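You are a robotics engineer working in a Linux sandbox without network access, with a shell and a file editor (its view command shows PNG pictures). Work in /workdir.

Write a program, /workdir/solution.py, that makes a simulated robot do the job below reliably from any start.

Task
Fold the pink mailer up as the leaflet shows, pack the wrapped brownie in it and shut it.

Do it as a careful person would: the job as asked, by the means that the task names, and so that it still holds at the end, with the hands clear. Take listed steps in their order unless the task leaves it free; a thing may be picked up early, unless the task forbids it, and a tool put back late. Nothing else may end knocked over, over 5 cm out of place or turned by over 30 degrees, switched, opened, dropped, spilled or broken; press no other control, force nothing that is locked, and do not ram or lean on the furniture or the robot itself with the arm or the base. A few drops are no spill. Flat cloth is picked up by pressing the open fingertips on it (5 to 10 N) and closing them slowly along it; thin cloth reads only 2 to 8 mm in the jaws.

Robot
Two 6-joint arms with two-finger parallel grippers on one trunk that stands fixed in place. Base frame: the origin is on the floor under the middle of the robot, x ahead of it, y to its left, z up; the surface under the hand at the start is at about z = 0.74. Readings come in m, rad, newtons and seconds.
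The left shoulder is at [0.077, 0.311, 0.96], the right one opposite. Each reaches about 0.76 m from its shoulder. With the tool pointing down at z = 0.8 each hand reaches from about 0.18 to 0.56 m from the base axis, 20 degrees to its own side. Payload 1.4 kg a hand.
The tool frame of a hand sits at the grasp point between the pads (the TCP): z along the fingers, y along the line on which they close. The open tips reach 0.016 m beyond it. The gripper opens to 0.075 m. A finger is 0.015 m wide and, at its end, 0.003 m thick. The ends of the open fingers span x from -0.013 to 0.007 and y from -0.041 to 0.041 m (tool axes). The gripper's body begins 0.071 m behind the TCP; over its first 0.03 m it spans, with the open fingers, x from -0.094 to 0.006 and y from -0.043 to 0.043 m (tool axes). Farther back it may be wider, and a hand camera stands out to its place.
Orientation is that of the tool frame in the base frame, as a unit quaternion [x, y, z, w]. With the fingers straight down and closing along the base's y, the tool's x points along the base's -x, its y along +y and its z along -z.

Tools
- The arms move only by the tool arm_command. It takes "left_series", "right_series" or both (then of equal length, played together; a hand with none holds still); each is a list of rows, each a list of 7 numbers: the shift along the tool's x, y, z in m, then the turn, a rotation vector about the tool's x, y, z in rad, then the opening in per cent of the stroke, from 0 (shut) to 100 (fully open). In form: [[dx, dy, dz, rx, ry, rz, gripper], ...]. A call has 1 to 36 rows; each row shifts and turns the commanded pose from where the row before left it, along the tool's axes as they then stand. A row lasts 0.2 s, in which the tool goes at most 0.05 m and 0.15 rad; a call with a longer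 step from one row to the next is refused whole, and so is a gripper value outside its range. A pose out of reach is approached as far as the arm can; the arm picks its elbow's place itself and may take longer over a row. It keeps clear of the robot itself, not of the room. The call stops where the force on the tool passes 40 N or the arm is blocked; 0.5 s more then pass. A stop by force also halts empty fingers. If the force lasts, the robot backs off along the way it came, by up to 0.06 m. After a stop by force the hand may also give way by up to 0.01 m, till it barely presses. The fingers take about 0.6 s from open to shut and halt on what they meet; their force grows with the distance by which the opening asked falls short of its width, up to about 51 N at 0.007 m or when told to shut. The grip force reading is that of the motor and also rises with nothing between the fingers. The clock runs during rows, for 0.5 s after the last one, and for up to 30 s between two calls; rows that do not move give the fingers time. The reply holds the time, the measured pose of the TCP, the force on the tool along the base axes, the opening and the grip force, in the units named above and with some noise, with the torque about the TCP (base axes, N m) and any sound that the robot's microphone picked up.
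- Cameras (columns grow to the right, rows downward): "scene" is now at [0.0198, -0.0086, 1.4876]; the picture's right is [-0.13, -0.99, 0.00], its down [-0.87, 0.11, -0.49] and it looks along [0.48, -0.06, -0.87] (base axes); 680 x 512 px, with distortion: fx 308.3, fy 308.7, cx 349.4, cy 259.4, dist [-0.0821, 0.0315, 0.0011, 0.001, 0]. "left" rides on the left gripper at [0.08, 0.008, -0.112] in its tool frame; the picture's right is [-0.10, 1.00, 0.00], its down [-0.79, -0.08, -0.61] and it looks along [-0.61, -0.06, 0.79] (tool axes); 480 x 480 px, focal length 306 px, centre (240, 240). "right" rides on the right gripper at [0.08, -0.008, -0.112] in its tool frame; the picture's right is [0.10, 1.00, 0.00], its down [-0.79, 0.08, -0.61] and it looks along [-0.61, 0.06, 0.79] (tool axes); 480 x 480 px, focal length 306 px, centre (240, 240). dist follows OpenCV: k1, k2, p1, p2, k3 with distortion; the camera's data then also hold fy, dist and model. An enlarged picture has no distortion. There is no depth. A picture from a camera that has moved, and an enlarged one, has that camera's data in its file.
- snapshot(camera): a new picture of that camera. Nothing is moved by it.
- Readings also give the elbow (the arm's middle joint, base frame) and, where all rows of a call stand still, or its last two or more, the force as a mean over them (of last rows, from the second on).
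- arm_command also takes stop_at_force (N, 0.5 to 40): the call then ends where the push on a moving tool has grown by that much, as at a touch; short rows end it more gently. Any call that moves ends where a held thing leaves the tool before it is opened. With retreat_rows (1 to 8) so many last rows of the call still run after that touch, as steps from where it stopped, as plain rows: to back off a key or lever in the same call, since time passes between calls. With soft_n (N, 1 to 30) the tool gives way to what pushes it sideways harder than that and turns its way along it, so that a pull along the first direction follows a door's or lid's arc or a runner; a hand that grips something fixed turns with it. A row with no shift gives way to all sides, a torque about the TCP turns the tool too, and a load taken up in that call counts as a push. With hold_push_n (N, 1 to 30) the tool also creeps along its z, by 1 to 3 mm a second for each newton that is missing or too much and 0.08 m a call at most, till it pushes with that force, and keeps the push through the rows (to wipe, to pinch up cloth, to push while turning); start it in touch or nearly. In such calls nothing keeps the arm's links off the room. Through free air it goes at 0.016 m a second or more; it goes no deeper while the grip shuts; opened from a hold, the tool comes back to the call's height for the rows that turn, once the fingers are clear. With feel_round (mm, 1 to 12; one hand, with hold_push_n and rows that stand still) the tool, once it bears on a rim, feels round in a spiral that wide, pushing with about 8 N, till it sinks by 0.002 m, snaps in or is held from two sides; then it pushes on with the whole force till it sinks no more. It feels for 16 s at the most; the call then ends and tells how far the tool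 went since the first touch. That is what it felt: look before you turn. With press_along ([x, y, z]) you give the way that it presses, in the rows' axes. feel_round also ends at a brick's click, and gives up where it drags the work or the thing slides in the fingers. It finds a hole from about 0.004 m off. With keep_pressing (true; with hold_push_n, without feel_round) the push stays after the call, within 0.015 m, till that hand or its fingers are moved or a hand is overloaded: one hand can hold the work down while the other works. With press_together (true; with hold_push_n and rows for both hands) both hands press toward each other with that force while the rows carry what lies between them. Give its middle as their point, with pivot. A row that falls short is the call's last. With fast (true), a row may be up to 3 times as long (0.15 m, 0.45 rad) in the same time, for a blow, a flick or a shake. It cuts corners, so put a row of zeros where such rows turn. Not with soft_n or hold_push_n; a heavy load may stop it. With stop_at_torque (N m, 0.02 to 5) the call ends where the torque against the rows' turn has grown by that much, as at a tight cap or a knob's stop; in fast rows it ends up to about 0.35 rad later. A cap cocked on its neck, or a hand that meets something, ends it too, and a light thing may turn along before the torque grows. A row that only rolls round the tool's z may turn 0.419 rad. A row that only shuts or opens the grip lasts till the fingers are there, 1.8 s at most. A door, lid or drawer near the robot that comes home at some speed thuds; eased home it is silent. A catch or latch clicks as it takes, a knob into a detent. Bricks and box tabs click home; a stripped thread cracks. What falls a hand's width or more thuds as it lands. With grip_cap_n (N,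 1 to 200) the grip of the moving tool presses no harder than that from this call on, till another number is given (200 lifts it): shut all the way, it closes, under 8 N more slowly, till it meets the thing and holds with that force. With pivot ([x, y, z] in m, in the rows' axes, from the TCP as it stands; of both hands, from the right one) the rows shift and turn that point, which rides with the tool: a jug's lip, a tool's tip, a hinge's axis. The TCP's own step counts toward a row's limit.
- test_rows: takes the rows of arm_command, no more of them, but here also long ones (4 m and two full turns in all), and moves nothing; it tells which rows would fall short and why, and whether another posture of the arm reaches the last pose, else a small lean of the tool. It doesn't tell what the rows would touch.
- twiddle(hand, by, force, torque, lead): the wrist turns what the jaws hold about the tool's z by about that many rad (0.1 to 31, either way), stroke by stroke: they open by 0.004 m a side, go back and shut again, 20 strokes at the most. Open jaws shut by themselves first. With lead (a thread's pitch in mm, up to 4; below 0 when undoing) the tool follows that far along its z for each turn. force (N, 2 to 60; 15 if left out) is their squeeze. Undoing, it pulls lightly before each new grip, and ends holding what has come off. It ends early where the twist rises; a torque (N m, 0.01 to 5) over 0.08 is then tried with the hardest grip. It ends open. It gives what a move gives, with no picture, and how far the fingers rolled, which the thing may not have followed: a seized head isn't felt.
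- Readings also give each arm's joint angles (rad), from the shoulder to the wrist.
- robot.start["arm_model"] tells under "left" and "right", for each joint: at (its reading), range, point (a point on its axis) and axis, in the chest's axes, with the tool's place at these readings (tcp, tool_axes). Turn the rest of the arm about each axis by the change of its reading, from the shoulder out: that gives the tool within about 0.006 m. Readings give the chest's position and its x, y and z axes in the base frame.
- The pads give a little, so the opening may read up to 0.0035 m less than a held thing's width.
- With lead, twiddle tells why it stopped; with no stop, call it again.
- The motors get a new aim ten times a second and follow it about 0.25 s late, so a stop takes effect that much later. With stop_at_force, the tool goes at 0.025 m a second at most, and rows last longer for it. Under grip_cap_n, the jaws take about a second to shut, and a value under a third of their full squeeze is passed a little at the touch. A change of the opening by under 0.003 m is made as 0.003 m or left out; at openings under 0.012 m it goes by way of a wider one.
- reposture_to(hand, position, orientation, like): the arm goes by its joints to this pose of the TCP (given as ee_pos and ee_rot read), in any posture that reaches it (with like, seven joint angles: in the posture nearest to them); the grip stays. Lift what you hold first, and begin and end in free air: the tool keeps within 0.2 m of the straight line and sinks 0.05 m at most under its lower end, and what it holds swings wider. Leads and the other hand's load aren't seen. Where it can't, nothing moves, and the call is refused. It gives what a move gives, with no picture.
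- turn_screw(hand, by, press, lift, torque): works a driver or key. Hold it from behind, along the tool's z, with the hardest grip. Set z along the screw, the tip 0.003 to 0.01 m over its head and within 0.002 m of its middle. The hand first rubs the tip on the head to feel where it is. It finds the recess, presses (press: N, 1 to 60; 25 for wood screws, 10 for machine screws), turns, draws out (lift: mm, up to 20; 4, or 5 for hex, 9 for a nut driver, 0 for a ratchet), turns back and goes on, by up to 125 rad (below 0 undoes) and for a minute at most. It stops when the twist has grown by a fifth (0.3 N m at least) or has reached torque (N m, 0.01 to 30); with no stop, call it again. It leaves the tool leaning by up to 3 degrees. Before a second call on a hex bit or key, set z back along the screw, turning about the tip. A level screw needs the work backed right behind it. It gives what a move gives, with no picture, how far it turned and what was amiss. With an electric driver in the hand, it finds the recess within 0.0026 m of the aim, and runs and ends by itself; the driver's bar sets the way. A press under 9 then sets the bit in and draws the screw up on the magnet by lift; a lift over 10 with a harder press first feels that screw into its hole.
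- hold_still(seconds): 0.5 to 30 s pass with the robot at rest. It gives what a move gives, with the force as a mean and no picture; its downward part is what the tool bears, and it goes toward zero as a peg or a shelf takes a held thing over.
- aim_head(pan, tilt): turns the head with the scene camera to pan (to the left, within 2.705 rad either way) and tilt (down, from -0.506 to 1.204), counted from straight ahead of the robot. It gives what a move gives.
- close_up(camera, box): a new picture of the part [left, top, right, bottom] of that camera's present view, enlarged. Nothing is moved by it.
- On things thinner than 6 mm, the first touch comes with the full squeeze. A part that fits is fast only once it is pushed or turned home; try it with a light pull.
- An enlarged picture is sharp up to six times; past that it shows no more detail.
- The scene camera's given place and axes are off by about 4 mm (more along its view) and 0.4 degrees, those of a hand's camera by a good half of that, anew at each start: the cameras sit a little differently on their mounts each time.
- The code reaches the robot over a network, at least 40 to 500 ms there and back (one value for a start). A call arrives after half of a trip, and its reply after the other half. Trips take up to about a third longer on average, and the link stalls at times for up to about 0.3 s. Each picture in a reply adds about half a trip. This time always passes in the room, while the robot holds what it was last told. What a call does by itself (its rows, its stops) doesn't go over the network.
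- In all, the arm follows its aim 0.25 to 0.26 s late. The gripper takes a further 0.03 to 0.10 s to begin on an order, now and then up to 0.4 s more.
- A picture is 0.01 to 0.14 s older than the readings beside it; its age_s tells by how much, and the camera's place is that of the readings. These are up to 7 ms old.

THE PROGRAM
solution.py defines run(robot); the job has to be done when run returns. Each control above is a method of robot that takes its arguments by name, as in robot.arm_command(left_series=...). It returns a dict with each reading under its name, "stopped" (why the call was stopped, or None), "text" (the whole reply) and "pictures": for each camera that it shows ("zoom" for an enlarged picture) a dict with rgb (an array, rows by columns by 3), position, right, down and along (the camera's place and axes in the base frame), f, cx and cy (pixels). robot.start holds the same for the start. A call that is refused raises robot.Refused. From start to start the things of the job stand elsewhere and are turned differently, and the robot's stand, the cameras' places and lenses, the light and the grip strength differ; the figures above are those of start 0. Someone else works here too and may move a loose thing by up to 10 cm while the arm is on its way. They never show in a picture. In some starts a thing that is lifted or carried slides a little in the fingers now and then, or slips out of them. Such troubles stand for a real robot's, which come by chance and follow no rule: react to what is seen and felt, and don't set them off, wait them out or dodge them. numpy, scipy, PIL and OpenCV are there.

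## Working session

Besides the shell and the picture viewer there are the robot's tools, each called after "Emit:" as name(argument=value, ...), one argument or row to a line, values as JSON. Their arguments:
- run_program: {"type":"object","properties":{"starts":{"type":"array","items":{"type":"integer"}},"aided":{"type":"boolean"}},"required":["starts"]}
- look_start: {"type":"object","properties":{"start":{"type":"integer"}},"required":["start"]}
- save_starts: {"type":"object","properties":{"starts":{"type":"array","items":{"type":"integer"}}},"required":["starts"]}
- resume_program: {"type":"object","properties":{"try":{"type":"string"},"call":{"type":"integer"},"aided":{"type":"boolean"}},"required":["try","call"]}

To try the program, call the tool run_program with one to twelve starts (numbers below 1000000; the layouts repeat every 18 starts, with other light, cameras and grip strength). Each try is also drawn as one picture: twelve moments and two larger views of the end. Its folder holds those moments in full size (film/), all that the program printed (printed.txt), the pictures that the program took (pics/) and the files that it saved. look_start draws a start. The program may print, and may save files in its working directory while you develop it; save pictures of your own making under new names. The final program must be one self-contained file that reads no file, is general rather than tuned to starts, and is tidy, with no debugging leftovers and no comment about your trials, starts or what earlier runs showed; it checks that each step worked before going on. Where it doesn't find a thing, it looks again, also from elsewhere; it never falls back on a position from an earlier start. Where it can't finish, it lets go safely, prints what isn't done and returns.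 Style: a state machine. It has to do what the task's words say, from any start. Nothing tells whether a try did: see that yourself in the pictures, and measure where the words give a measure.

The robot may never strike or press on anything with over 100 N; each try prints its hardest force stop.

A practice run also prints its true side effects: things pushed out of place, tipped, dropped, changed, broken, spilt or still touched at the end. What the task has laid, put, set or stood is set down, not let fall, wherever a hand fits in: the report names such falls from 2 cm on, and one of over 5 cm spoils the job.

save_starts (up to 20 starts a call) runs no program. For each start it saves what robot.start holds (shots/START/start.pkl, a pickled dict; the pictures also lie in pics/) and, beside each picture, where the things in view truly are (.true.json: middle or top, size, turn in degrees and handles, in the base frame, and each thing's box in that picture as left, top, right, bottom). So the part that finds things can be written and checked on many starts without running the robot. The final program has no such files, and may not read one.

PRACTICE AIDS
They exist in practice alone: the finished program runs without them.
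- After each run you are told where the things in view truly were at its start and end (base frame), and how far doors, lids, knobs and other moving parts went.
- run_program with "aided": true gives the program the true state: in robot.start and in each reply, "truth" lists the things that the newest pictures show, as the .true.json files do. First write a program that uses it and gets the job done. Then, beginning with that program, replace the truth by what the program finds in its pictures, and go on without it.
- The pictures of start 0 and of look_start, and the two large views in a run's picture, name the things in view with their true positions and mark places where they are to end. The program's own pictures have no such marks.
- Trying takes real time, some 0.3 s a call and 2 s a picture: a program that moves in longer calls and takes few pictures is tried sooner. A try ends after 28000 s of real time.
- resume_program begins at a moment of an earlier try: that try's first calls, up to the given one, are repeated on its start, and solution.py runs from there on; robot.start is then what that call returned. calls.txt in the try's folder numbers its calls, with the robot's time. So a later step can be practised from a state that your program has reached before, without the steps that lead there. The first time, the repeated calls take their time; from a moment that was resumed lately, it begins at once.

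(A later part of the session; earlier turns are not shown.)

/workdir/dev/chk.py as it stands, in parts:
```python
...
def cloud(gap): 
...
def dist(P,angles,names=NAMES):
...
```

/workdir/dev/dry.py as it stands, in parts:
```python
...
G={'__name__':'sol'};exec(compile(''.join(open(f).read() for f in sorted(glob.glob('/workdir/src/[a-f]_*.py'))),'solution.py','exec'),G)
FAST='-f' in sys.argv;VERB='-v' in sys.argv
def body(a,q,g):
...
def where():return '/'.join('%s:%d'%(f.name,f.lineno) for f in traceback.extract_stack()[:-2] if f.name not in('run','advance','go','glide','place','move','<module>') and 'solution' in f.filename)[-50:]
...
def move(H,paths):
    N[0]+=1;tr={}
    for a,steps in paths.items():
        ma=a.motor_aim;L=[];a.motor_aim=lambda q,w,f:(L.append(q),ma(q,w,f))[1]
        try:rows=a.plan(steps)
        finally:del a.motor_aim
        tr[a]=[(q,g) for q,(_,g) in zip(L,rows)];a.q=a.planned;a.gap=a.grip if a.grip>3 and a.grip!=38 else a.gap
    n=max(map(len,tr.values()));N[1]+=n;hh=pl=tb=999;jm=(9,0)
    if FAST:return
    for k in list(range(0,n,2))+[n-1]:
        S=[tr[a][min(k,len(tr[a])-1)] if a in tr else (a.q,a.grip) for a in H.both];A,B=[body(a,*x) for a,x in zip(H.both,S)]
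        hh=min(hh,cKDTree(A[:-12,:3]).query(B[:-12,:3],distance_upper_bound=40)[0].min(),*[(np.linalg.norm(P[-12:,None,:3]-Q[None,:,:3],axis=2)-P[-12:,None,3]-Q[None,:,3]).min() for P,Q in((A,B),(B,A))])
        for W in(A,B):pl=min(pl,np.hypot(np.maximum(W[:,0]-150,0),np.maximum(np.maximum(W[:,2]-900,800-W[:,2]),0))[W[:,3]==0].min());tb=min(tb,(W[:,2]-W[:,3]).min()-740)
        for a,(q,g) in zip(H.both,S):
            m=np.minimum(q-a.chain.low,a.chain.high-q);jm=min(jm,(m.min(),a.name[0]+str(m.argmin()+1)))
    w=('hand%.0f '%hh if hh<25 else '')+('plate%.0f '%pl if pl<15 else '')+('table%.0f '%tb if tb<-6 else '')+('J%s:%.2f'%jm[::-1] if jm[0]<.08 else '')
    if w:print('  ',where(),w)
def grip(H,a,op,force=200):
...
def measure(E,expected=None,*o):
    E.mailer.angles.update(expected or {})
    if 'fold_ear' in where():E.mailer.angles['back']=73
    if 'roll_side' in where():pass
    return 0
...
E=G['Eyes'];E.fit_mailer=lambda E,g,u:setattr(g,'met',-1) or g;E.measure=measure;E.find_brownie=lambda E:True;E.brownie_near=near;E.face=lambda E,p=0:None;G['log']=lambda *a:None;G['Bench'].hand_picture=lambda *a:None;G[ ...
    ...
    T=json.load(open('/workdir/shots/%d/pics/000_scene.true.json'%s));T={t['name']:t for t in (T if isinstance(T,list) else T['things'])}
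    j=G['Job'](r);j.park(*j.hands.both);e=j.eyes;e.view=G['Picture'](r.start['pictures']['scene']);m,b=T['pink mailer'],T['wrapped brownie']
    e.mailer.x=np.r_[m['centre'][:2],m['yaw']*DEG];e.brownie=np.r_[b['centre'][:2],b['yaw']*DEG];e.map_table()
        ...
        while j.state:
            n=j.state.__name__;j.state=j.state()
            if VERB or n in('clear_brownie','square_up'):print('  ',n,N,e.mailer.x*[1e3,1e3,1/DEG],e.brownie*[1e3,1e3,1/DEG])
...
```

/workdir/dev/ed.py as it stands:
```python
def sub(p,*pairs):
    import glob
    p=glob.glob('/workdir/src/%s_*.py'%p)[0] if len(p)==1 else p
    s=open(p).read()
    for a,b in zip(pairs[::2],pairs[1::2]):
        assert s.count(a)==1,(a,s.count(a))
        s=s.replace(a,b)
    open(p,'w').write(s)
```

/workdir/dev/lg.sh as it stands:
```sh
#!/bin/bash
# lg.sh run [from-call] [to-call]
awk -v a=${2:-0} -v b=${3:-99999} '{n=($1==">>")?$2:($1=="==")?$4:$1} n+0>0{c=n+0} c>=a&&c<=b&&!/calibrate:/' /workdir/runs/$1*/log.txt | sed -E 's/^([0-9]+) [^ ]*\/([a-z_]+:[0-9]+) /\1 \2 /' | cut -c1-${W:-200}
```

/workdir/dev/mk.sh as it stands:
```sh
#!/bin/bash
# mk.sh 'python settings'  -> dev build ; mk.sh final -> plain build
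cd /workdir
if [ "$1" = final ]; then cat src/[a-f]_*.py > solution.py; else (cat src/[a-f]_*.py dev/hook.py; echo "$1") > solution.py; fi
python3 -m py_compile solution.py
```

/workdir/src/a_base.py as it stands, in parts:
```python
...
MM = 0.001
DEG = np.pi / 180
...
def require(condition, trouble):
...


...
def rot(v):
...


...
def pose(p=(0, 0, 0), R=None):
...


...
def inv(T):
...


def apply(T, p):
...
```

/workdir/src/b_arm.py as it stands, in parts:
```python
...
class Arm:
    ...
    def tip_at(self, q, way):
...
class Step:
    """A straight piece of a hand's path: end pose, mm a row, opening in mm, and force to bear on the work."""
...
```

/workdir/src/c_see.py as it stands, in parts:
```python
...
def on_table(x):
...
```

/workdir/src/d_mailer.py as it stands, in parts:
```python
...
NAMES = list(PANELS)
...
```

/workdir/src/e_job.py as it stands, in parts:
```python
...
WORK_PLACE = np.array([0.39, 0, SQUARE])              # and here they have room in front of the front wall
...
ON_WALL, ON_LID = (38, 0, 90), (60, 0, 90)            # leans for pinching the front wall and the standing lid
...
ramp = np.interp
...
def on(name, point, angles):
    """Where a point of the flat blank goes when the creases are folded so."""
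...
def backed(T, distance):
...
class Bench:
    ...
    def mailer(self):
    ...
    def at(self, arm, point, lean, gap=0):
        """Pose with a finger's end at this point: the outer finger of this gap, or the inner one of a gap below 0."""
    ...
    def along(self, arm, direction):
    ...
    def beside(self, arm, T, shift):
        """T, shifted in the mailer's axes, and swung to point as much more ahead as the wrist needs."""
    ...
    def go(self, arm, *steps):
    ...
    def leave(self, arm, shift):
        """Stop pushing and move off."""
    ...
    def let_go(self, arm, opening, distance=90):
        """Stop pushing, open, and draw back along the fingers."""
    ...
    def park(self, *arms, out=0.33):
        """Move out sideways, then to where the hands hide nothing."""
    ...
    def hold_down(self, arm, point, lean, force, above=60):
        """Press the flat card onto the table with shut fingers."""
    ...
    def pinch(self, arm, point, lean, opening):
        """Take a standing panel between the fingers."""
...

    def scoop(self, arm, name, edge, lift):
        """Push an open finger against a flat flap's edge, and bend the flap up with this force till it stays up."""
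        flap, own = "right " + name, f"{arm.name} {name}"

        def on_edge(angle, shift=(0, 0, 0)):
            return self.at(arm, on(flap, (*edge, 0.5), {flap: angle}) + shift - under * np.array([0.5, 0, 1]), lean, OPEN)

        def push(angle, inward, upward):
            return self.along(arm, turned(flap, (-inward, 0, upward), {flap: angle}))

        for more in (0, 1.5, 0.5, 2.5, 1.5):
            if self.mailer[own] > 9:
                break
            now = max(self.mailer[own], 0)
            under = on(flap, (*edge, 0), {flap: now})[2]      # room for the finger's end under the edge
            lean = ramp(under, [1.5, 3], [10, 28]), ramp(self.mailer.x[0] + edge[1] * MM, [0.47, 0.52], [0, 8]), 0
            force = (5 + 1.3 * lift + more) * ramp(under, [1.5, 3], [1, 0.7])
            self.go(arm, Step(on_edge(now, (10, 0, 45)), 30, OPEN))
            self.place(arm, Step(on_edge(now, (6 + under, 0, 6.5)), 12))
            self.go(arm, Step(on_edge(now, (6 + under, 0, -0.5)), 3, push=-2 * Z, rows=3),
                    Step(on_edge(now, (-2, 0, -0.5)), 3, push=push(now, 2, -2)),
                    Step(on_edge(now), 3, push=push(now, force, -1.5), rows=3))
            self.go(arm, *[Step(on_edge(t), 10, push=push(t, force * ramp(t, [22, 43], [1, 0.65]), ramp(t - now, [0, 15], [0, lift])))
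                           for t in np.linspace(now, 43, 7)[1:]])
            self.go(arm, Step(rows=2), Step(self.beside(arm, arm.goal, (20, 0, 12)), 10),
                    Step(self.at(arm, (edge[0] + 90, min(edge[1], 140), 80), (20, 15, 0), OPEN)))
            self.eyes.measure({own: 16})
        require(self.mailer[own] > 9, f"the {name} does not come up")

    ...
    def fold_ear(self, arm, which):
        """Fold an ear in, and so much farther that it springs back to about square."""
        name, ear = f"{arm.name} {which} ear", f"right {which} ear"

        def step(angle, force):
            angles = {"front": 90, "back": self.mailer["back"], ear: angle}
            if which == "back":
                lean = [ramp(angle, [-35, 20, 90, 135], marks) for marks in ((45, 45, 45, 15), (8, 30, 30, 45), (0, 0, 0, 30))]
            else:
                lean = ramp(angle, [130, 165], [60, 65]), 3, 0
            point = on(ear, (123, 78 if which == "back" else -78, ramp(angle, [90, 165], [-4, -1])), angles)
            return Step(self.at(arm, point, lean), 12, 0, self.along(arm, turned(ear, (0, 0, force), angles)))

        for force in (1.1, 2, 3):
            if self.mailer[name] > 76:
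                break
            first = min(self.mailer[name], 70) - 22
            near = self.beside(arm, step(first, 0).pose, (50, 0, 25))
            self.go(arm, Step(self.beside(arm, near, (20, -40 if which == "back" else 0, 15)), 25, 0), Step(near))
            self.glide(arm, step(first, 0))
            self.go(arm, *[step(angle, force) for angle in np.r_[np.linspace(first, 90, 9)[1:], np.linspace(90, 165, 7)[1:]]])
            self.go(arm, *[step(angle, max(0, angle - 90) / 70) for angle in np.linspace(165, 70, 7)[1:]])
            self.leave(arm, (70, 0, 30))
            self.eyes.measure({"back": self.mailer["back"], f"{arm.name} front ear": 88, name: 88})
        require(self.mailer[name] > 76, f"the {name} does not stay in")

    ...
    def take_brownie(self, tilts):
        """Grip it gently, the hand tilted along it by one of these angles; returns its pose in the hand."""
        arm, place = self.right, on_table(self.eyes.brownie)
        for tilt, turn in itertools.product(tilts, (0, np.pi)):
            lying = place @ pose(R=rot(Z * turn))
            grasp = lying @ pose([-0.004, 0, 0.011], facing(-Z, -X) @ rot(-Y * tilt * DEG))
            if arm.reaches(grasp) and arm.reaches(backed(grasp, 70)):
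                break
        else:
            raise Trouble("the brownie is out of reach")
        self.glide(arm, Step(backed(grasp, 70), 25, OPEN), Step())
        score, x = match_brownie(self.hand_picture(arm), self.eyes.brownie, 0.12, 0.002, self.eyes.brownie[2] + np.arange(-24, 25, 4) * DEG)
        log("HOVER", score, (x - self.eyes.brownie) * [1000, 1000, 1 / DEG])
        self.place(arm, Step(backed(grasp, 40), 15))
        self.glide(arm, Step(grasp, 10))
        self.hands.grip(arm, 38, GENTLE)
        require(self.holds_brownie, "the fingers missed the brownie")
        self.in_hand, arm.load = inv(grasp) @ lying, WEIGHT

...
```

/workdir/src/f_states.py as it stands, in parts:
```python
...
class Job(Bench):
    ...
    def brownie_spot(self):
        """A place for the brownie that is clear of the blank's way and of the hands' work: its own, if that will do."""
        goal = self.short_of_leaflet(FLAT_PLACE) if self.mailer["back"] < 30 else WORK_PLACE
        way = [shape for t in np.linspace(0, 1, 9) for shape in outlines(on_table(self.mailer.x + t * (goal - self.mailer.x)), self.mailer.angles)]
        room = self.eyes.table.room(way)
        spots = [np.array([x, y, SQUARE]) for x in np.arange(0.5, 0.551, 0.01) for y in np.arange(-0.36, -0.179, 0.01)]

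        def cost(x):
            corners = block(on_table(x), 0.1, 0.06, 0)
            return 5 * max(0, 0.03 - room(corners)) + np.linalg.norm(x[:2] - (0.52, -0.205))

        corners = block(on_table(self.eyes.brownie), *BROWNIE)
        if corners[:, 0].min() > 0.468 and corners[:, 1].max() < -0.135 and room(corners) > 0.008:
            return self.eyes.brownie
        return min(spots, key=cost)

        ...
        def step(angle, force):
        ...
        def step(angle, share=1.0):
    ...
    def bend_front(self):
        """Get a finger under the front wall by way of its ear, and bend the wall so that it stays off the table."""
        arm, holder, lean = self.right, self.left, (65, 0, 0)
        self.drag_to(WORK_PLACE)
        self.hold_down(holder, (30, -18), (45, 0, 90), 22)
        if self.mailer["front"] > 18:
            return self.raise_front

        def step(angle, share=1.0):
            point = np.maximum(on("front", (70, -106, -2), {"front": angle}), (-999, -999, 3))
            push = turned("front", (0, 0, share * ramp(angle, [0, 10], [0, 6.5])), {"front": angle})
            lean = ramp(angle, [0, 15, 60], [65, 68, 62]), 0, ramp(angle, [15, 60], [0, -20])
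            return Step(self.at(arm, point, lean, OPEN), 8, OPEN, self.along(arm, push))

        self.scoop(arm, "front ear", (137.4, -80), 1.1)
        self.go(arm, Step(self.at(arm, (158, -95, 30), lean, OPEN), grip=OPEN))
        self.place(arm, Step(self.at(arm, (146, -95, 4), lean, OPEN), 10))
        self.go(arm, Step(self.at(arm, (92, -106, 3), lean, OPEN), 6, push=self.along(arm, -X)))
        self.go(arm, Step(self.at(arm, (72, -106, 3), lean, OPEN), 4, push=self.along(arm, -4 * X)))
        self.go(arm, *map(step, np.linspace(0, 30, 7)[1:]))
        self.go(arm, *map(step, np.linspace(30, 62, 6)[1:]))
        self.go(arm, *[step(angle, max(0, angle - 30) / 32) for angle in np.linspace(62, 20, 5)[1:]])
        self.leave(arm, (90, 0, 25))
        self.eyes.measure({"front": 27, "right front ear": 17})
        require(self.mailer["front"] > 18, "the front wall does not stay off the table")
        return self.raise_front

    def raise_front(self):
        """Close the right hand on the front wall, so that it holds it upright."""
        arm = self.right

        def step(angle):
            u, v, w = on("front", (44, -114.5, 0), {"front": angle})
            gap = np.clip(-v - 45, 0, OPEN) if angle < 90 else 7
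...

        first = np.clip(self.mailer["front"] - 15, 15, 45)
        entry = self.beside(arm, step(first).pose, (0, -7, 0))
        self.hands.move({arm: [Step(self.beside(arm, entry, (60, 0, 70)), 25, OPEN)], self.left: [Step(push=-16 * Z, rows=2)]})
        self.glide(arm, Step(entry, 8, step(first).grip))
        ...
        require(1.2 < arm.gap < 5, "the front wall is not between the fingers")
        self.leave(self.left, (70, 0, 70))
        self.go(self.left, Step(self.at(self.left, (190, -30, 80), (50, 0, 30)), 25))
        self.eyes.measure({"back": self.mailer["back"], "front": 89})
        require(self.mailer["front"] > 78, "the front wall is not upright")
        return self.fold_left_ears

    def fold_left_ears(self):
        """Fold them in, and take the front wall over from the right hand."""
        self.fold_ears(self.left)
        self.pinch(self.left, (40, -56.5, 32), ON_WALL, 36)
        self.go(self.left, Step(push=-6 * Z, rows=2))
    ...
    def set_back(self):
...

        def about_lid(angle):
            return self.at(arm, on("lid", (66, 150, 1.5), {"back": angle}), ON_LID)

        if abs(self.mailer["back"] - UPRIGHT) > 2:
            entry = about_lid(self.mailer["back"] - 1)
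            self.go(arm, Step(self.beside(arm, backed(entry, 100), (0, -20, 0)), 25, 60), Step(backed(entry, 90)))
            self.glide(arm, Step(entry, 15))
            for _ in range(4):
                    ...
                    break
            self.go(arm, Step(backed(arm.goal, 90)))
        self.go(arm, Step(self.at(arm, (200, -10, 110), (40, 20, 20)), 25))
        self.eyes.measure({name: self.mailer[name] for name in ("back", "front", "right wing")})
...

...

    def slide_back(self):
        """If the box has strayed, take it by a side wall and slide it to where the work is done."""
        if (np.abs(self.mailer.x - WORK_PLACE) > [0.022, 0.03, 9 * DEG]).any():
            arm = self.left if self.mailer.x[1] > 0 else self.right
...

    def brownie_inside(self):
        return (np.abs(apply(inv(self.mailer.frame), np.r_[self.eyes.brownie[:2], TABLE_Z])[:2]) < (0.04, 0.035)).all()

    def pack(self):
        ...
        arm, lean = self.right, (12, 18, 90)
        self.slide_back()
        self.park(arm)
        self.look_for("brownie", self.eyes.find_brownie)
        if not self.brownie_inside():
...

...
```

```bash
cd /workdir; W=150 dev/lg.sh 079 134 141;  W=150 dev/lg.sh 079 142 | grep -E "==|!!|SEE|back=|box|set_back|side|wing|click"
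```

```text
134 raise_back:1409 L(-49,20,41) m(1,-2,4) g0 F3.9/9 back=137 RBE=-3
135 raise_back:1410 L(-54,6,19) m(-4,-8,-8) g0 F28.4/29 back=153 RBE=-48 LBE=-44
136 raise_back:1411 L(-57,98,85) m(-0,-3,-4) g0 back=89 RBE=-23 LBE=-21
137 leave:946 L(-167,102,87) m(0,1,-2) g0 
138 leave:946 R(154,-9,56) m(-4,6,3) g0 
139 raise_back:1414 L(-197,0,107) m(3,0,7) g0 
140 SEE raise_back:1415/measure:809 [336.6  -1.6 -92.2] err[ 8.6  4.4 -0.2] met0.93 wr0.00 back89/89 RBE-24/-23 LBE-23/-21
== bend_front call 140 t 407.9
141 drag:1059 L(-177,-14,57) m(0,-4,2) g0 R(176,-0,57) m(-1,3,2) g0 
144 drag:1069 L(-179,39,56) m(1,4,2) g0 R(172,53,55) m(-1,5,1) g0 box(371,-6,741,-91,0) back=87
145 SEE :1423/drag_to:1039/measure:809 [379.9  -1.3 -91. ] err[ 8.9  4.7 -0. ] met0.95 wr0.00 
149 drag:1069 L(-177,-3,54) m(2,2,-1) g0 R(174,7,54) m(-1,5,-0) g0 box(381,-4,742,-90,0) 
150 SEE :1423/drag_to:1039/measure:809 [389.    0.5 -90.2] err[ 8.   4.5 -0.2] met0.96 wr0.00 
151 hold_down:984 L(-31,-20,59) m(-1,-2,-1) g0 box(378,-32,742,-93,0) 
154 SEE 1424/hold_down:987/measure:809 [386.2 -28.1 -92.8] err[8.2 3.9 0.2] met0.95 wr0.00 back87/87
!! SETBACK 154
```

```bash
cd /workdir; python3 - <<'E'
exec(open('/workdir/dev/ed.py').read())
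sub('/workdir/dev/dry.py',"hh=pl=tb=999;jm=(9,0)","hh=pl=tb=999;jm=(9,0);cc={}",
"        for a,(q,g) in zip(H.both,S):\n","""        if CARD_:
            m=J[0].mailer
            for a,(q,g) in zip(H.both,S):
                if a not in tr:continue
                c=cloud(g);c=c[c[:,2]<-28][::2];P=apply(inv(m.frame)@a.tip_at(q,0),c*MM)*1000
                for nm,d in dist(P,m.angles,[x for x in NAMES if x!='floor']).items():
                    i=d.argmin();key=a.name[0].upper()+':'+nm
                    if d[i]<cc.get(key,(CARD_,))[0]:cc[key]=(d[i],'%d/%d'%(k,n),c[i].round().astype(int).tolist())
        for a,(q,g) in zip(H.both,S):
""","    if w:print(","    w+=' '.join('%s %.0f@%s%s'%(k,*v) for k,v in cc.items())\n    if w:print(",
"VERB='-v' in sys.argv","VERB='-v' in sys.argv;CARD_=12 if '-c' in sys.argv else 0",
"    if 'roll_side' in where():pass","    if 'scoop' in where() and 'left wing' in (expected or {}):E.mailer.angles['left wing']=float(os.environ.get('LW',22))",
"E.mailer.angles['back']=73","E.mailer.angles['back']=float(os.environ.get('BK',73))",
"j=G['Job'](r);","j=J[0]=G['Job'](r);")
E
OMP_NUM_THREADS=1 python3 dev/dry.py 1 -c 2>&1 | cut -c1-210 | awk '/raise_back/{f=1} f' | head -70
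```

```text
   raise_back:1404/hold_down:986 R:right inner 12@2/5[6, -10, -29]
   raise_back:1408 L:left wing 1@10/12[6, -27, -72]
   raise_back:1409 L:left wing -1@4/32[-30, 0, -40] L:lid 7@2/32[-17, -9, -29]
   raise_back:1410 L:left wing 1@0/28[-95, 18, -72]
   raise_back:1411 L:left wing -1@21/22[-66, 18, -57]
   raise_back:1412/leave:946 L:left wing -1@0/9[-66, 18, -57]
   raise_back:1413/leave:946 R:right inner 12@0/6[6, -10, -29]
   bend_front:1424/hold_down:984 L:left wing -1@6/11[-72, 24, -66] L:lid 3@8/11[-87, 46, -87] L:tuck 0@8/11[-94, 46, -87]
   bend_front:1436 R:right inner 5@4/6[-46, -56, -52]
   bend_front:1437 R:right inner 5@10/11[-66, -62, -66] R:right front ear -1@10/11[-39, -42, -37] R:right outer 5@10/11[-47, -57, -53] R:right top 5@10/11[-54, -57, -55]
   bend_front:1438 R:right front ear -1@4/5[-19, -47, -32] R:right outer 4@0/5[-47, -57, -53] R:right top 5@0/5[-54, -57, -55] R:right inner 5@0/5[-66, -62, -66]
   bend_front:1439 R:right front ear -1@0/9[-19, -47, -32] R:right outer 4@2/9[-54, -61, -63] R:right top 4@2/9[-95, -64, -72] R:right inner 7@0/9[-95, -64, -72]
   bend_front:1440 R:right front ear 9@0/9[-38, -58, -57]
   bend_front:1441 R:right front ear -1@8/9[-29, -59, -59] R:right outer 11@8/9[-95, -64, -72] R:right top 11@8/9[-95, -64, -72]
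   bend_front:1442/leave:946 R:right front ear -1@0/8[-29, -59, -59] R:right outer 11@0/8[-95, -64, -72] R:right top 11@0/8[-95, -64, -72]
   raise_front:1460 hand23 R:front 10@12/15[0, 34, -29]
   raise_front:1461 hand23 R:front -1@4/9[3, 31, -29]
   raise_front:1466/leave:946 L:left wing 9@4/8[-12, 46, -102]
   fold_left_ears:1474/fold_ears:1103/fold_ear:1124 L:left front ear 2@4/7[-23, -7, -29]
   fold_left_ears:1474/fold_ears:1103/fold_ear:1125 L:left front ear -0@19/20[6, 26, -87] L:left wing -0@16/20[-67, -46, -91] L:left back ear 10@16/20[-95, 3, -67] L:front 2@19/20[6, 0, -40]
   fold_left_ears:1474/fold_ears:1103/fold_ear:1126 L:front 2@0/11[6, 0, -40] L:left front ear -0@0/11[6, 26, -87] L:left wing -0@0/11[-94, -46, -87] L:left back ear 9@2/11[-95, 3, -67]
   fold_left_ears:1474/fold_ears:1103/fold_ear:1124 L:left back ear -1@6/8[3, 0, -29]
   fold_left_ears:1474/fold_ears:1103/fold_ear:1125 L:left back ear -1@0/33[3, 0, -29]
   fold_left_ears:1474/fold_ears:1103/fold_ear:1126 L:left front ear 11@10/20[6, -2, -29] L:left wing 11@12/20[-89, 1, -63]
   fold_left_ears:1475/pinch:993 hand20 
   fold_left_ears:1476 hand15 L:front -0@0/2[6, -2, -29]
   fold_left_ears:1477/let_go:950 hand15 R:front -1@0/2[6, 2, -33] R:right front ear 11@0/2[6, 0, -46]
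   fold_left_ears:1477/let_go:952 hand19 R:front 12@0/6[-3, 15, -29]
   fold_right_ears:1484/fold_ears:1103/fold_ear:1124 R:right front ear 9@4/7[-26, 6, -29]
   fold_right_ears:1484/fold_ears:1103/fold_ear:1125 R:right front ear -1@19/20[6, 0, -52] R:front 2@19/20[6, -9, -36]
   fold_right_ears:1484/fold_ears:1103/fold_ear:1126 R:front 2@0/11[6, -9, -36] R:right front ear -1@0/11[6, 0, -52]
   t_ears:1484/fold_ears:1103/fold_ear:1127/leave:946 R:right front ear 10@0/7[6, 0, -37]
   fold_right_ears:1484/fold_ears:1103/fold_ear:1124 R:right back ear -1@6/8[3, 0, -29] R:right wing 10@6/8[-8, 46, -87]
   fold_right_ears:1484/fold_ears:1103/fold_ear:1125 R:right back ear -1@0/33[3, 0, -29] R:right wing 10@0/33[-8, 46, -87]
   fold_right_ears:1484/fold_ears:1103/fold_ear:1126 R:right front ear 11@10/20[6, -2, -29]
   set_back:1497 R:right wing 9@6/9[-8, -13, -87] R:lid 10@6/9[-54, -32, -46] R:tuck 4@6/9[-90, -33, -64]
   set_back:1499 R:lid -0@2/7[-48, -32, -43] R:tuck 4@0/7[-90, -33, -64] R:right wing -1@4/7[-24, -38, -40]
   set_back:1506 R:lid 11@0/6[-42, -15, -40] R:tuck 10@0/6[-95, -15, -66] R:right wing 9@0/6[-8, 0, -87]
   right_side:1515/roll_side:1164/get_under_side:1137 L:front -1@8/11[6, -2, -29] L:left front ear 10@8/11[6, 6, -40]
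   right_side:1515/roll_side:1164/get_under_side:1138 R:right inner 7@6/7[6, -10, -29]
   right_side:1515/roll_side:1164/get_under_side:1139 L:front -1@6/9[6, 0, -29] L:left front ear 10@0/9[6, 6, -40]
   fold_right_side:1515/roll_side:1170 R:right inner -1@4/46[3, 0, -29]
   fold_right_side:1515/roll_side:1172 hand23 R:right front ear 4@14/18[6, -24, -29]
   fold_right_side:1515/roll_side:1174 R:right front ear 4@6/7[-1, -7, -42] R:right back ear 11@2/7[-32, -12, -30]
   fold_right_side:1516/lock_side:1181 R:right front ear 4@0/6[-5, -7, -29]
   fold_right_side:1516/lock_side:1185 R:right front ear -1@0/5[6, 0, -37]
   fold_right_side:1516/lock_side:1186 R:right front ear -1@0/2[6, 0, -37]
   fold_right_side:1518 R:right front ear -1@0/2[6, 0, -37] R:right outer -1@0/2[6, -2, -29] R:right top -1@0/2[6, 0, -46] R:right inner -1@0/2[6, 4, -40]
   fold_right_side:1519/let_go:950 L:front -1@0/2[6, 0, -29]
   flatten_wing:1532/pinch:992 R:right front ear -1@0/5[6, 0, -37] R:right outer -1@0/5[6, -2, -29] R:right top -1@0/5[6, 0, -46] R:right inner -1@0/5[6, 4, -40]
   flatten_wing:1532/pinch:993 R:right outer 10@6/9[6, -15, -29] R:right top 10@6/9[-18, -15, -32] R:right inner 10@6/9[6, 15, -52] R:right front ear 12@6/9[0, -15, -32]
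   flatten_wing:1533 R:right front ear -1@0/2[6, -2, -29] R:right back ear 11@0/2[-17, 0, -30] R:right outer -1@0/2[-8, -3, -40] R:right top -1@0/2[-24, 0, -30] R:right inner -1@0/2[-1, 3, -40]
   flatten_wing:1543 L:left wing -1@16/18[6, -6, -29]
   flatten_wing:1544 L:left wing -0@0/5[6, -9, -36]
   _left_side:1550/roll_side:1164/get_under_side:1137 R:right front ear -1@0/11[6, -2, -29] R:right back ear 11@0/11[-17, 0, -30] R:right outer -1@0/11[-8, -3, -40] R:right top -1@4/11[-21, 0, -30] R:right inne
   _left_side:1550/roll_side:1164/get_under_side:1138 L:left inner 9@6/7[6, 12, -33]
   _left_side:1550/roll_side:1164/get_under_side:1139 R:right front ear -1@4/9[1, 0, -36] R:right outer -1@2/9[3, 0, -32] R:right top -1@4/9[-14, 0, -36] R:right inner -1@0/9[-13, 10, -31]
   fold_left_side:1550/roll_side:1170 L:left inner -1@4/46[3, 0, -29]
   fold_left_side:1550/roll_side:1172 hand-10 L:left front ear 4@17/18[3, 19, -40]
   fold_left_side:1550/roll_side:1174 hand1 L:left front ear 4@6/7[-2, 7, -40] L:left back ear 11@2/7[-28, 12, -30]
   fold_left_side:1551/lock_side:1181 hand14 L:left front ear 4@0/6[-5, 7, -30]
   fold_left_side:1551/lock_side:1185 hand23 L:left front ear -1@0/5[6, 0, -34]
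   fold_left_side:1551/lock_side:1186 hand23 L:left front ear -1@0/2[6, 0, -34]
   fold_left_side:1553/let_go:950 hand23 R:right front ear -1@0/2[6, -2, -29] R:right outer -1@0/2[2, -4, -40] R:right top -1@0/2[-24, 0, -30] R:right inner -1@0/2[-1, 3, -40]
   fold_left_side:1553/let_go:952 hand23 R:right front ear 8@0/5[0, -12, -32] R:right outer 7@0/5[-18, -12, -32] R:right top 6@0/5[-14, -12, -40] R:right inner 8@0/5[5, 12, -32]
   fold_left_side:1553/let_go:950 L:left front ear -1@0/2[6, 0, -34] L:left outer -1@0/2[-1, 3, -40] L:left top -1@0/2[6, 0, -46] L:left inner -1@0/2[-2, -4, -40]
   fold_left_side:1553/let_go:952 L:left front ear 10@0/5[3, 12, -29] L:left outer 8@0/5[3, 12, -29] L:left top 6@0/5[-7, -12, -36] L:left inner 6@0/5[6, -12, -46]
   pack:1581 R:lid -0@6/39[102, -20, -158] R:right wing -1@8/39[92, 7, -158]
   pack:1589 R:front 4@0/14[0, 53, -63]
   fold_wings:1601/pinch:993 L:left wing 8@6/9[6, 0, -87] L:lid 11@6/9[-42, 19, -40] L:tuck 9@6/9[-76, 19, -66]
```

```bash
cd /workdir; python3 - <<'E'
exec(open('/workdir/dev/ed.py').read())
sub('e','first = min(self.mailer[name], 70) - 22','first = min(self.mailer[name], 70) - 28',
'''        for tilt, turn in itertools.product(tilts, (0, np.pi)):
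            lying = place @ pose(R=rot(Z * turn))
''','''        ways = sorted((place, place @ pose(R=rot(Z * np.pi))), key=lambda T: -T[:2, 0].sum())      # its camera away from the box, if it can
        for tilt, lying in itertools.product(tilts, ways):
''')
sub('f','''        self.hold_down(holder, (30, -18), (45, 0, 90), 22)
''','''        self.go(holder, Step(self.at(holder, (175, -45, 80), (45, 0, 90)), 25, 0), Step(self.at(holder, (40, -45, 60), (45, 0, 90)), 25))
        self.hold_down(holder, (30, -18), (45, 0, 90), 22, 30)
''','self.leave(self.left, (70, 0, 70))','self.leave(self.left, (70, -12, 70))',
'''            return self.at(arm, on("lid", (66, 150, 1.5), {"back": angle}), ON_LID)
''','''            return self.at(arm, on("lid", (66, 150, 1.5), {"back": angle}), (68, 0, 180 - min(angle, 90)))
''','''            entry = about_lid(self.mailer["back"] - 1)
            self.go(arm, Step(self.beside(arm, backed(entry, 100), (0, -20, 0)), 25, 60), Step(backed(entry, 90)))
''','''            entry = about_lid(self.mailer["back"] - 2)
            self.go(arm, Step(backed(entry, 110), 25, 60))
''')
E
BK=73 OMP_NUM_THREADS=1 python3 dev/dry.py 1 -c 2>&1 | cut -c1-210 | grep -E "hold_down|bend_front:142|raise_front|fold_ear:112[45]|set_back|pack|TROU|flatten_wing:15[34]"
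```

```text
   raise_back:1404/hold_down:986 R:right inner 12@2/5[6, -10, -29]
   raise_front:1461 hand24 R:front 10@12/15[0, 34, -29]
   raise_front:1462 hand24 R:front -1@4/9[3, 31, -29]
   fold_left_ears:1475/fold_ears:1103/fold_ear:1124 L:left front ear 1@4/7[-23, -7, -29]
   fold_left_ears:1475/fold_ears:1103/fold_ear:1125 L:left front ear -0@20/21[6, 26, -87] L:left wing -1@18/21[-76, -46, -90] L:left back ear 9@18/21[-95, 0, -66] L:front 2@20/21[6, 0, -40]
   fold_left_ears:1475/fold_ears:1103/fold_ear:1124 L:left back ear -1@6/8[3, 0, -34] L:left wing 11@6/8[6, -46, -87]
   fold_left_ears:1475/fold_ears:1103/fold_ear:1125 L:left back ear -1@0/34[3, 0, -34] L:left wing 10@20/34[-95, 0, -66]
   fold_right_ears:1485/fold_ears:1103/fold_ear:1124 R:right front ear 9@4/7[-26, 6, -29]
   fold_right_ears:1485/fold_ears:1103/fold_ear:1125 R:right front ear -1@19/20[6, 0, -52] R:front 2@19/20[6, -9, -36]
   fold_right_ears:1485/fold_ears:1103/fold_ear:1124 R:right back ear -1@6/8[6, 12, -33] R:right wing 7@6/8[-8, 46, -87]
   fold_right_ears:1485/fold_ears:1103/fold_ear:1125 R:right back ear -1@0/34[6, 12, -33] R:right wing 7@0/34[-8, 46, -87]
  TROUBLE the right hand cannot reach [ 0.5 -0.2  0.9] [('set_back', 1497), ('go', 936), ('plan', 235)]
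```

```bash
cd /workdir; python3 - <<'E'
exec(open('/workdir/dev/ed.py').read())
sub('f','(68, 0, 180 - min(angle, 90))','(68, 0, min(angle, 90))')
E
BK=73 OMP_NUM_THREADS=1 python3 dev/dry.py 1 -c 2>&1 | cut -c1-210 | grep -E "set_back|pack|TROU|flatten_wing:15[34]"
```

```text
   set_back:1500 R:lid 3@8/10[-32, -34, -29] R:right wing -1@8/10[-3, -30, -32]
   flatten_wing:1533/pinch:992 R:right front ear -1@0/5[6, 0, -37] R:right outer -1@0/5[6, -2, -29] R:right top -1@0/5[6, 0, -46] R:right inner -1@0/5[6, 4, -40]
   flatten_wing:1533/pinch:993 R:right outer 10@6/9[6, -15, -29] R:right top 10@6/9[-18, -15, -32] R:right inner 10@6/9[6, 15, -52] R:right front ear 12@6/9[0, -15, -32]
   flatten_wing:1534 R:right front ear -1@0/2[6, -2, -29] R:right back ear 11@0/2[-17, 0, -30] R:right outer -1@0/2[-8, -3, -40] R:right top -1@0/2[-24, 0, -30] R:right inner -1@0/2[-1, 3, -40]
   flatten_wing:1544 L:left wing -1@16/18[6, -6, -29]
   flatten_wing:1545 L:left wing -0@0/5[6, -9, -36]
   pack:1581/take_brownie:1207 R:right wing 10@4/7[-95, 64, -83]
   pack:1582 R:right wing 7@6/14[-95, 22, -67]
   pack:1590 R:front 4@0/14[0, 53, -63]
The brownie is packed and the mailer is shut.
```

```bash
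cd /workdir; python3 - <<'E'
exec(open('/workdir/dev/ed.py').read())
sub('f','(0.52, -0.205))','(0.52, -0.225))','corners[:, 1].max() < -0.135 and','corners[:, 1].max() < -0.135 and self.eyes.brownie[1] < -0.215 and',
'(np.abs(self.mailer.x - WORK_PLACE) > [0.022, 0.03, 9 * DEG]).any()','(np.abs(self.mailer.x - WORK_PLACE - 0.006 * Y) > [0.022, 0.025, 9 * DEG]).any()')
E
dev/mk.sh 'MAXSET=1;STOP="pack"'
```

```text
(no output)
```

Emit:
resume_program(
  try="079_start1",
  call=140,
  aided=true,
)

```text
start 1: the program ran to its end; ended at 630 s after 80 calls; force stops 0; side effects: mailer front is still touched; picture: runs/080_start1/film.png
truly, at the start (base frame, m): pink mailer middle [0.492, 0.169, 0.741], turned -133.0 degrees; wrapped brownie middle [0.389, -0.106, 0.754], turned 154.0 degrees; pink mailer inside top [0.494, 0.166, 0.743], turned -133.0 degrees; pink mailer right front ear middle [0.355, 0.147, 0.741], turned to -0.0 degrees (shut 90.0, open 0.0); pink mailer right inner wall middle [0.367, 0.037, 0.741], turned to 0.0 degrees (shut 90.0, open 0.0); pink mailer front wall middle [0.43, 0.228, 0.741], turned to 0.0 degrees (shut 90.0, open 0.0); pink mailer right wall top middle [0.389, 0.06, 0.741], turned to 0.0 degrees (shut 90.0, open 0.0); pink mailer right outer wall middle [0.411, 0.084, 0.741], turned to -0.0 degrees (shut 90.0, open 0.0); pink mailer right back ear middle [0.477, 0.032, 0.741], turned to 0.0 degrees (shut 90.0, open 0.0); pink mailer left front ear middle [0.506, 0.307, 0.741], turned to -0.0 degrees (shut 90.0, open 0.0); pink mailer right lid wing middle [0.548, -0.019, 0.741], turned to 0.0 degrees (shut 90.0, open 0.0); pink mailer left outer wall middle [0.572, 0.255, 0.741], turned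 to -0.0 degrees (shut 90.0, open 0.0); pink mailer back wall middle [0.554, 0.11, 0.741], turned to -0.0 degrees (shut 90.0, open 0.0); pink mailer left wall top middle [0.595, 0.278, 0.741], turned to 0.0 degrees (shut 90.0, open 0.0); pink mailer left inner wall middle [0.616, 0.301, 0.741], turned to 0.0 degrees (shut 90.0, open 0.0); pink mailer left back ear middle [0.628, 0.191, 0.741], turned to 0.0 degrees (shut 90.0, open 0.0)
truly, at the end (base frame, m): pink mailer middle [0.411, 0.004, 0.741], turned -86.0 degrees; wrapped brownie middle [0.515, -0.216, 0.754], turned 89.0 degrees; pink mailer inside top [0.415, 0.004, 0.743], turned -86.0 degrees; pink mailer front wall middle [0.354, 0.0, 0.77], turned to 89.2 degrees (shut 90.0, open 0.0); pink mailer right inner wall middle [0.424, -0.177, 0.742], turned to -0.0 degrees (shut 90.0, open 0.0); pink mailer right wall top middle [0.422, -0.145, 0.742], turned to 0.5 degrees (shut 90.0, open 0.0); pink mailer left outer wall middle [0.403, 0.121, 0.742], turned to 0.2 degrees (shut 90.0, open 0.0); pink mailer right outer wall middle [0.419, -0.113, 0.742], turned to 0.2 degrees (shut 90.0, open 0.0); pink mailer right back ear middle [0.459, -0.079, 0.776], turned to 87.0 degrees (shut 90.0, open 0.0); pink mailer left back ear middle [0.447, 0.093, 0.776], turned to 87.9 degrees (shut 90.0, open 0.0); pink mailer right lid wing middle [0.511, -0.088, 0.849], turned to 0.3 degrees (shut 90.0, open 0.0); pink mailer right front ear middle [0.385, -0.082, 0.77], turned to 90.9 degrees (shut 90.0, open 0.0); pink mailer left wall top middle [0.401, 0.154, 0.742], turned to 0.6 degrees (shut 90.0, open 0.0); pink mailer back wall middle [0.477, 0.009, 0.769], turned to 71.1 degrees (shut 90.0, open 0.0);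 pink mailer left inner wall middle [0.399, 0.185, 0.742], turned to -0.0 degrees (shut 90.0, open 0.0); pink mailer left lid wing middle [0.491, 0.107, 0.851], turned to 17.9 degrees (shut 90.0, open 0.0)
truly, parts that move: pink mailer right front ear turns from 90 (shut) to 0 (open) degrees: -0 at the start, -0 to 172 on the way, 90.9 at the end; pink mailer right inner wall turns from 90 (shut) to 0 (open) degrees: 0 at the start, 0 to 0 on the way, -0 at the end; pink mailer front wall turns from 90 (shut) to 0 (open) degrees: 0 at the start, 0 to 89.3 on the way, 89.2 at the end; pink mailer right wall top turns from 90 (shut) to 0 (open) degrees: 0 at the start, 0 to 1.2 on the way, 0.5 at the end; pink mailer right outer wall turns from 90 (shut) to 0 (open) degrees: -0 at the start, -0.1 to 0.3 on the way, 0.2 at the end; pink mailer right back ear turns from 90 (shut) to 0 (open) degrees: 0 at the start, -48 to 163.9 on the way, 87 at the end; pink mailer left front ear turns from 90 (shut) to 0 (open) degrees: -0 at the start, -0 to 172 on the way, 91 at the end; pink mailer right lid wing turns from 90 (shut) to 0 (open) degrees: 0 at the start, 0 to 0.4 on the way, 0.3 at the end
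set_back: the right hand cannot reach [ 0.5 -0.2  0.9]
bend_fron@140 raise_fro@175 fold_left@185 fold_righ@207 set_back@220 recover@220 220
```

```bash
cd /workdir; W=150 dev/lg.sh 080 142 | grep -E "==|!!|SEE|back=|box|set_back|side|wing|click|scoop"
```

```text
144 drag:1069 L(-179,40,57) m(0,5,2) g0 R(173,53,55) m(-1,5,1) g0 box(372,-5,742,-90,0) back=87
145 SEE :1423/drag_to:1039/measure:809 [380.7  -0.7 -89.9] err[8.7 4.3 0.1] met0.95 wr0.00 
149 drag:1069 L(-176,3,54) m(2,5,-1) g0 R(174,2,55) m(-2,6,-0) g0 box(383,-4,741,-90,0) 
150 SEE :1423/drag_to:1039/measure:809 [390.9   0.4 -89.6] err[7.9 4.4 0.4] met0.97 wr0.00 
155 SEE 1425/hold_down:987/measure:809 [391.1  -0.4 -89.5] err[8.1 4.6 0.5] met0.97 wr0.00 back87/87
156 scoop:1089 R(107,-77,54) m(-3,3,2) g75 
157 scoop:1090 R(106,-79,14) m(-0,1,0) g75 
158 scoop:1090 R(106,-79,14) m(-0,1,0) g75 
159 scoop:1090 R(107,-79,14) m(0,1,0) g75 
160 scoop:1091 R(97,-77,6) m(-4,3,-1) g75 F6.6/9 
161 scoop:1094 R(84,-77,42) m(-3,3,-0) g75 F4.3/7 RFE=44
162 scoop:1096 R(195,-78,92) m(2,2,-0) g75 RFE=18
163 SEE nt:1435/scoop:1098/measure:809 [391.1  -0.3 -89.5] err[8.1 3.7 0.5] met0.96 wr0.00 RFE17/18
171 bend_front:1440 R(58,-99,53) m(3,-3,-5) g75 F6.5/14 box(381,-2,742,-91,0) front=31 RFE=40
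172 bend_front:1441 R(61,-62,62) m(8,8,-13) g75 F6.5/14 box(392,-1,741,-86,0) front=53 RFE=37
175 SEE bend_front:1444/measure:809 [400.2   4.  -86.4] err[ 8.2  4.  -0.4] met0.95 wr0.00 front26/25 RFE18/20
== raise_front call 175 t 490.1
178 raise_front:1462 R(42,-69,24) m(-2,-3,-1) g42 F3.2/8 box(399,2,741,-84,0) front=43 back=85
180 raise_front:1463 R(41,-50,44) m(-3,6,11) g7:4 box(411,4,741,-82,0) front=73 back=82
181 raise_front:1464 R(39,-45,46) m(-5,12,13) g2:43 box(408,3,741,-85,0) front=86
184 raise_front:1468 L(-194,-30,77) m(-4,-0,-3) g0 box(408,5,741,-85,0) 
185 SEE raise_front:1469/measure:809 [416.    8.9 -85. ] err[8.  3.9 0. ] met0.97 wr0.00 front85/86 back82/82
== fold_left_ears call 185 t 516.6
192 SEE 1103/fold_ear:1128/measure:809 [417.4   8.9 -85.9] err[8.4 3.9 0.1] met0.94 wr0.00 back82/81 LFE92/91
195 fold_ear:1125 L(-45,50,28) m(4,2,4) g0 F1.1/9 back=76 LBE=166
198 SEE 1103/fold_ear:1128/measure:809 [417.3   9.4 -86. ] err[ 8.3  4.4 -0. ] met0.91 wr0.00 back76/76 LFE92/91 LBE88/88
201 pinch:994 L(-42,-57,31) m(-2,-1,-1) g2:50 box(410,5,741,-87,0) front=88
207 SEE old_left_ears:1480/measure:809 [418.9   8.7 -86.4] err[7.9 3.7 0.6] met0.90 wr0.02 front89/89 back76/76
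== fold_right_ears call 207 t 585.8
214 SEE 1103/fold_ear:1128/measure:809 [419.4   8.6 -86.2] err[ 8.4  4.6 -0.2] met0.89 wr0.02 back76/76 RFE92/91
217 fold_ear:1125 R(47,50,28) m(-3,0,3) g0 F1.1/10 back=71 RBE=164
220 SEE 1103/fold_ear:1128/measure:809 [419.5   8.2 -86. ] err[8.5 4.2 0. ] met0.90 wr0.02 back71/71 RFE92/91 RBE88/87
== set_back call 220 t 629.1
220 set_back:1497 R(173,33,63) m(-0,4,3) g0 
!! SETBACK 220
```

```bash
cd /workdir; python3 - <<'E'
exec(open('/workdir/dev/ed.py').read())
sub('f','''        self.go(arm, *map(step, np.linspace(30, 62, 6)[1:]))
''','''        self.hands.move({arm: [step(angle) for angle in np.linspace(30, 62, 6)[1:]], holder: [Step(push=self.along(holder, (0, -3, -22)), rows=4)]})
''','self.left: [Step(push=-16 * Z, rows=2)]})','self.left: [Step(push=self.along(self.left, (0, -3, -18)), rows=2)]})',
'''        require(self.mailer["front"] > 78, "the front wall is not upright")
        return self.fold_left_ears
''','''        require(self.mailer["front"] > 78, "the front wall is not upright")
        if self.strayed(0.008, 4):
            self.slide_back(arm)
            self.go(arm, Step(push=-6 * Z, rows=2))
            self.eyes.measure({"back": self.mailer["back"], "front": 89})
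        return self.fold_left_ears
''')
s=open('/workdir/src/f_states.py').read()
a=s.index('    def slide_back(');b=s.index('    def brownie_inside(')
s=s[:a]+s[b:]
s=s.replace('''        self.slide_back()
        self.park(arm)
''','''        if self.strayed(0.02, 8):
            mover = self.left if self.mailer.x[1] > 0 else self.right
            self.pinch(mover, (85, -10, 40), (0, ramp(self.mailer.x[0], [0.3, 0.38], [15, 35]), 0), 34)
            self.slide_back(mover)
            self.let_go(mover, 24, 70)
            self.park(mover)
            self.eyes.measure()
        self.park(arm)
''')
open('/workdir/src/f_states.py','w').write(s)
sub('e','''    def scoop(''','''    def strayed(self, distance, degrees):
        return (np.abs(self.mailer.x - WORK_PLACE) > [distance, 1.2 * distance, degrees * DEG]).any()

    def slide_back(self, arm):
        """Slide the box, which this hand holds, to where the work is done."""
        self.go(arm, Step(on_table(WORK_PLACE) @ inv(self.mailer.frame) @ arm.tip, 6, push=-Z), Step(push=-Z, rows=2))
        self.mailer.x = WORK_PLACE.copy()

    def scoop(''')
sub('/workdir/dev/dry.py',"            n=j.state.__name__;","""            if j.state.__name__==os.environ.get('AT'):e.mailer.x=e.mailer.x+np.array(eval(os.environ['OFF']))*[MM,MM,DEG]
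            n=j.state.__name__;""")
E
for o in 15,10,6 15,-10,-6 15,-10,6 15,10,-6 -15,10,6 -15,-10,-6; do echo $o; AT=fold_left_ears OFF=$o BK=70 OMP_NUM_THREADS=1 python3 dev/dry.py 1 -f 2>&1 | cut -c1-210 | tail -1 & [ $((++i%2)) = 0 ] && wait; done; wait
```

```text
15,10,6
15,-10,-6
The brownie is packed and the mailer is shut.
The brownie is packed and the mailer is shut.
15,-10,6
15,10,-6
  TROUBLE the right hand cannot reach [ 0.5 -0.2  0.9] [('set_back', 1509), ('go', 936), ('plan', 235)]
The brownie is packed and the mailer is shut.
-15,10,6
-15,-10,-6
The brownie is packed and the mailer is shut.
The brownie is packed and the mailer is shut.
```

```bash
cd /workdir; python3 - <<'E'
exec(open('/workdir/dev/ed.py').read())
sub('f','Step(backed(entry, 110), 25, 60))','Step(self.beside(arm, backed(entry, 100), (0, -4, 0)), 25, 60))','(68, 0, min(angle, 90))','(65, 1, min(angle, 90))',
'self.go(arm, Step(backed(arm.goal, 90)))\n        self.go(arm, Step(self.at(arm, (200, -10, 110)','self.go(arm, Step(self.beside(arm, backed(arm.goal, 90), (0, 0, 0))))\n        self.go(arm, Step(self.at(arm, (200, -10, 110)')
E
for o in 15,10,6 15,-10,6 20,15,8 20,-15,8; do AT=fold_left_ears OFF=$o BK=70 OMP_NUM_THREADS=1 python3 dev/dry.py 1 -f 2>&1 | cut -c1-210 | tail -1 | sed "s/^/$o /" & [ $((++i%2)) = 0 ] && wait; done; wait; dev/mk.sh 'MAXSET=1;STOP="pack"'
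```

```text
15,-10,6 The brownie is packed and the mailer is shut.
15,10,6 The brownie is packed and the mailer is shut.
20,-15,8 The brownie is packed and the mailer is shut.
20,15,8 The brownie is packed and the mailer is shut.
```

Emit:
resume_program(
  try="079_start1",
  call=140,
  aided=true,
)

```text
start 1: the program ran to its end; ended at 815 s after 146 calls; force stops 0; side effects: none; picture: runs/081_start1/film.png
truly, at the start (base frame, m): pink mailer middle [0.492, 0.169, 0.741], turned -133.0 degrees; wrapped brownie middle [0.389, -0.106, 0.754], turned 154.0 degrees; pink mailer inside top [0.494, 0.166, 0.743], turned -133.0 degrees; pink mailer right front ear middle [0.355, 0.147, 0.741], turned to -0.0 degrees (shut 90.0, open 0.0); pink mailer right inner wall middle [0.367, 0.037, 0.741], turned to 0.0 degrees (shut 90.0, open 0.0); pink mailer front wall middle [0.43, 0.228, 0.741], turned to 0.0 degrees (shut 90.0, open 0.0); pink mailer right wall top middle [0.389, 0.06, 0.741], turned to 0.0 degrees (shut 90.0, open 0.0); pink mailer right outer wall middle [0.411, 0.084, 0.741], turned to -0.0 degrees (shut 90.0, open 0.0); pink mailer right back ear middle [0.477, 0.032, 0.741], turned to 0.0 degrees (shut 90.0, open 0.0); pink mailer left front ear middle [0.506, 0.307, 0.741], turned to -0.0 degrees (shut 90.0, open 0.0); pink mailer right lid wing middle [0.548, -0.019, 0.741], turned to 0.0 degrees (shut 90.0, open 0.0); pink mailer left outer wall middle [0.572, 0.255, 0.741], turned to -0.0 degrees (shut 90.0, open 0.0); pink mailer back wall middle [0.554, 0.11, 0.741], turned to -0.0 degrees (shut 90.0, open 0.0); pink mailer left wall top middle [0.595, 0.278, 0.741], turned to 0.0 degrees (shut 90.0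, open 0.0); pink mailer left inner wall middle [0.616, 0.301, 0.741], turned to 0.0 degrees (shut 90.0, open 0.0); pink mailer left back ear middle [0.628, 0.191, 0.741], turned to 0.0 degrees (shut 90.0, open 0.0)
truly, at the end (base frame, m): pink mailer middle [0.396, -0.008, 0.741], turned -89.0 degrees; wrapped brownie middle [0.515, -0.216, 0.754], turned 89.0 degrees; pink mailer inside top [0.4, -0.008, 0.743], turned -89.0 degrees; pink mailer right lid wing middle [0.457, -0.105, 0.855], turned to 1.1 degrees (shut 90.0, open 0.0); pink mailer right wall top middle [0.397, -0.093, 0.8], turned to 81.2 degrees (shut 90.0, open 0.0); pink mailer left lid wing middle [0.455, 0.091, 0.855], turned to -2.6 degrees (shut 90.0, open 0.0); pink mailer left wall top middle [0.395, 0.077, 0.8], turned to 81.7 degrees (shut 90.0, open 0.0); pink mailer right front ear middle [0.366, -0.094, 0.77], turned to 89.5 degrees (shut 90.0, open 0.0); pink mailer right outer wall middle [0.398, -0.096, 0.771], turned to 89.6 degrees (shut 90.0, open 0.0); pink mailer left front ear middle [0.363, 0.077, 0.77], turned to 89.5 degrees (shut 90.0, open 0.0); pink mailer right inner wall middle [0.397, -0.089, 0.772], turned to 98.0 degrees (shut 90.0, open 0.0); pink mailer left outer wall middle [0.395, 0.081, 0.771], turned to 89.6 degrees (shut 90.0, open 0.0); pink mailer left inner wall middle [0.395, 0.073, 0.772], turned to 97.5 degrees (shut 90.0, open 0.0); pink mailer left back ear middle [0.427, 0.078, 0.77], turned to 89.5 degrees (shut 90.0, open 0.0); pink mailer lid middle [0.456, -0.007, 0.854], turned to -1.2 degrees (shut 90.0, open 0.0); pink mailer tuck flap middle [0.459, -0.007, 0.935], turned to -0.7 degrees (shut 90.0, open 0.0)
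truly, parts that move: pink mailer right front ear turns from 90 (shut) to 0 (open) degrees: -0 at the start, -0 to 172 on the way, 89.5 at the end; pink mailer right inner wall turns from 90 (shut) to 0 (open) degrees: 0 at the start, 0 to 100.7 on the way, 98 at the end; pink mailer front wall turns from 90 (shut) to 0 (open) degrees: 0 at the start, 0 to 89.3 on the way, 89.2 at the end; pink mailer right wall top turns from 90 (shut) to 0 (open) degrees: 0 at the start, 0 to 99.2 on the way, 81.2 at the end; pink mailer right outer wall turns from 90 (shut) to 0 (open) degrees: -0 at the start, -0.1 to 90.5 on the way, 89.6 at the end; pink mailer right back ear turns from 90 (shut) to 0 (open) degrees: 0 at the start, -23.1 to 162.7 on the way, 89.5 at the end; pink mailer left front ear turns from 90 (shut) to 0 (open) degrees: -0 at the start, -0 to 172 on the way, 89.5 at the end; pink mailer right lid wing turns from 90 (shut) to 0 (open) degrees: 0 at the start, 0 to 2.2 on the way, 1.1 at the end
bend_fron@140 raise_fro@168 fold_left@180 fold_righ@201 set_back@213 fold_righ@225 flatten_w@247 fold_left@254 286
```

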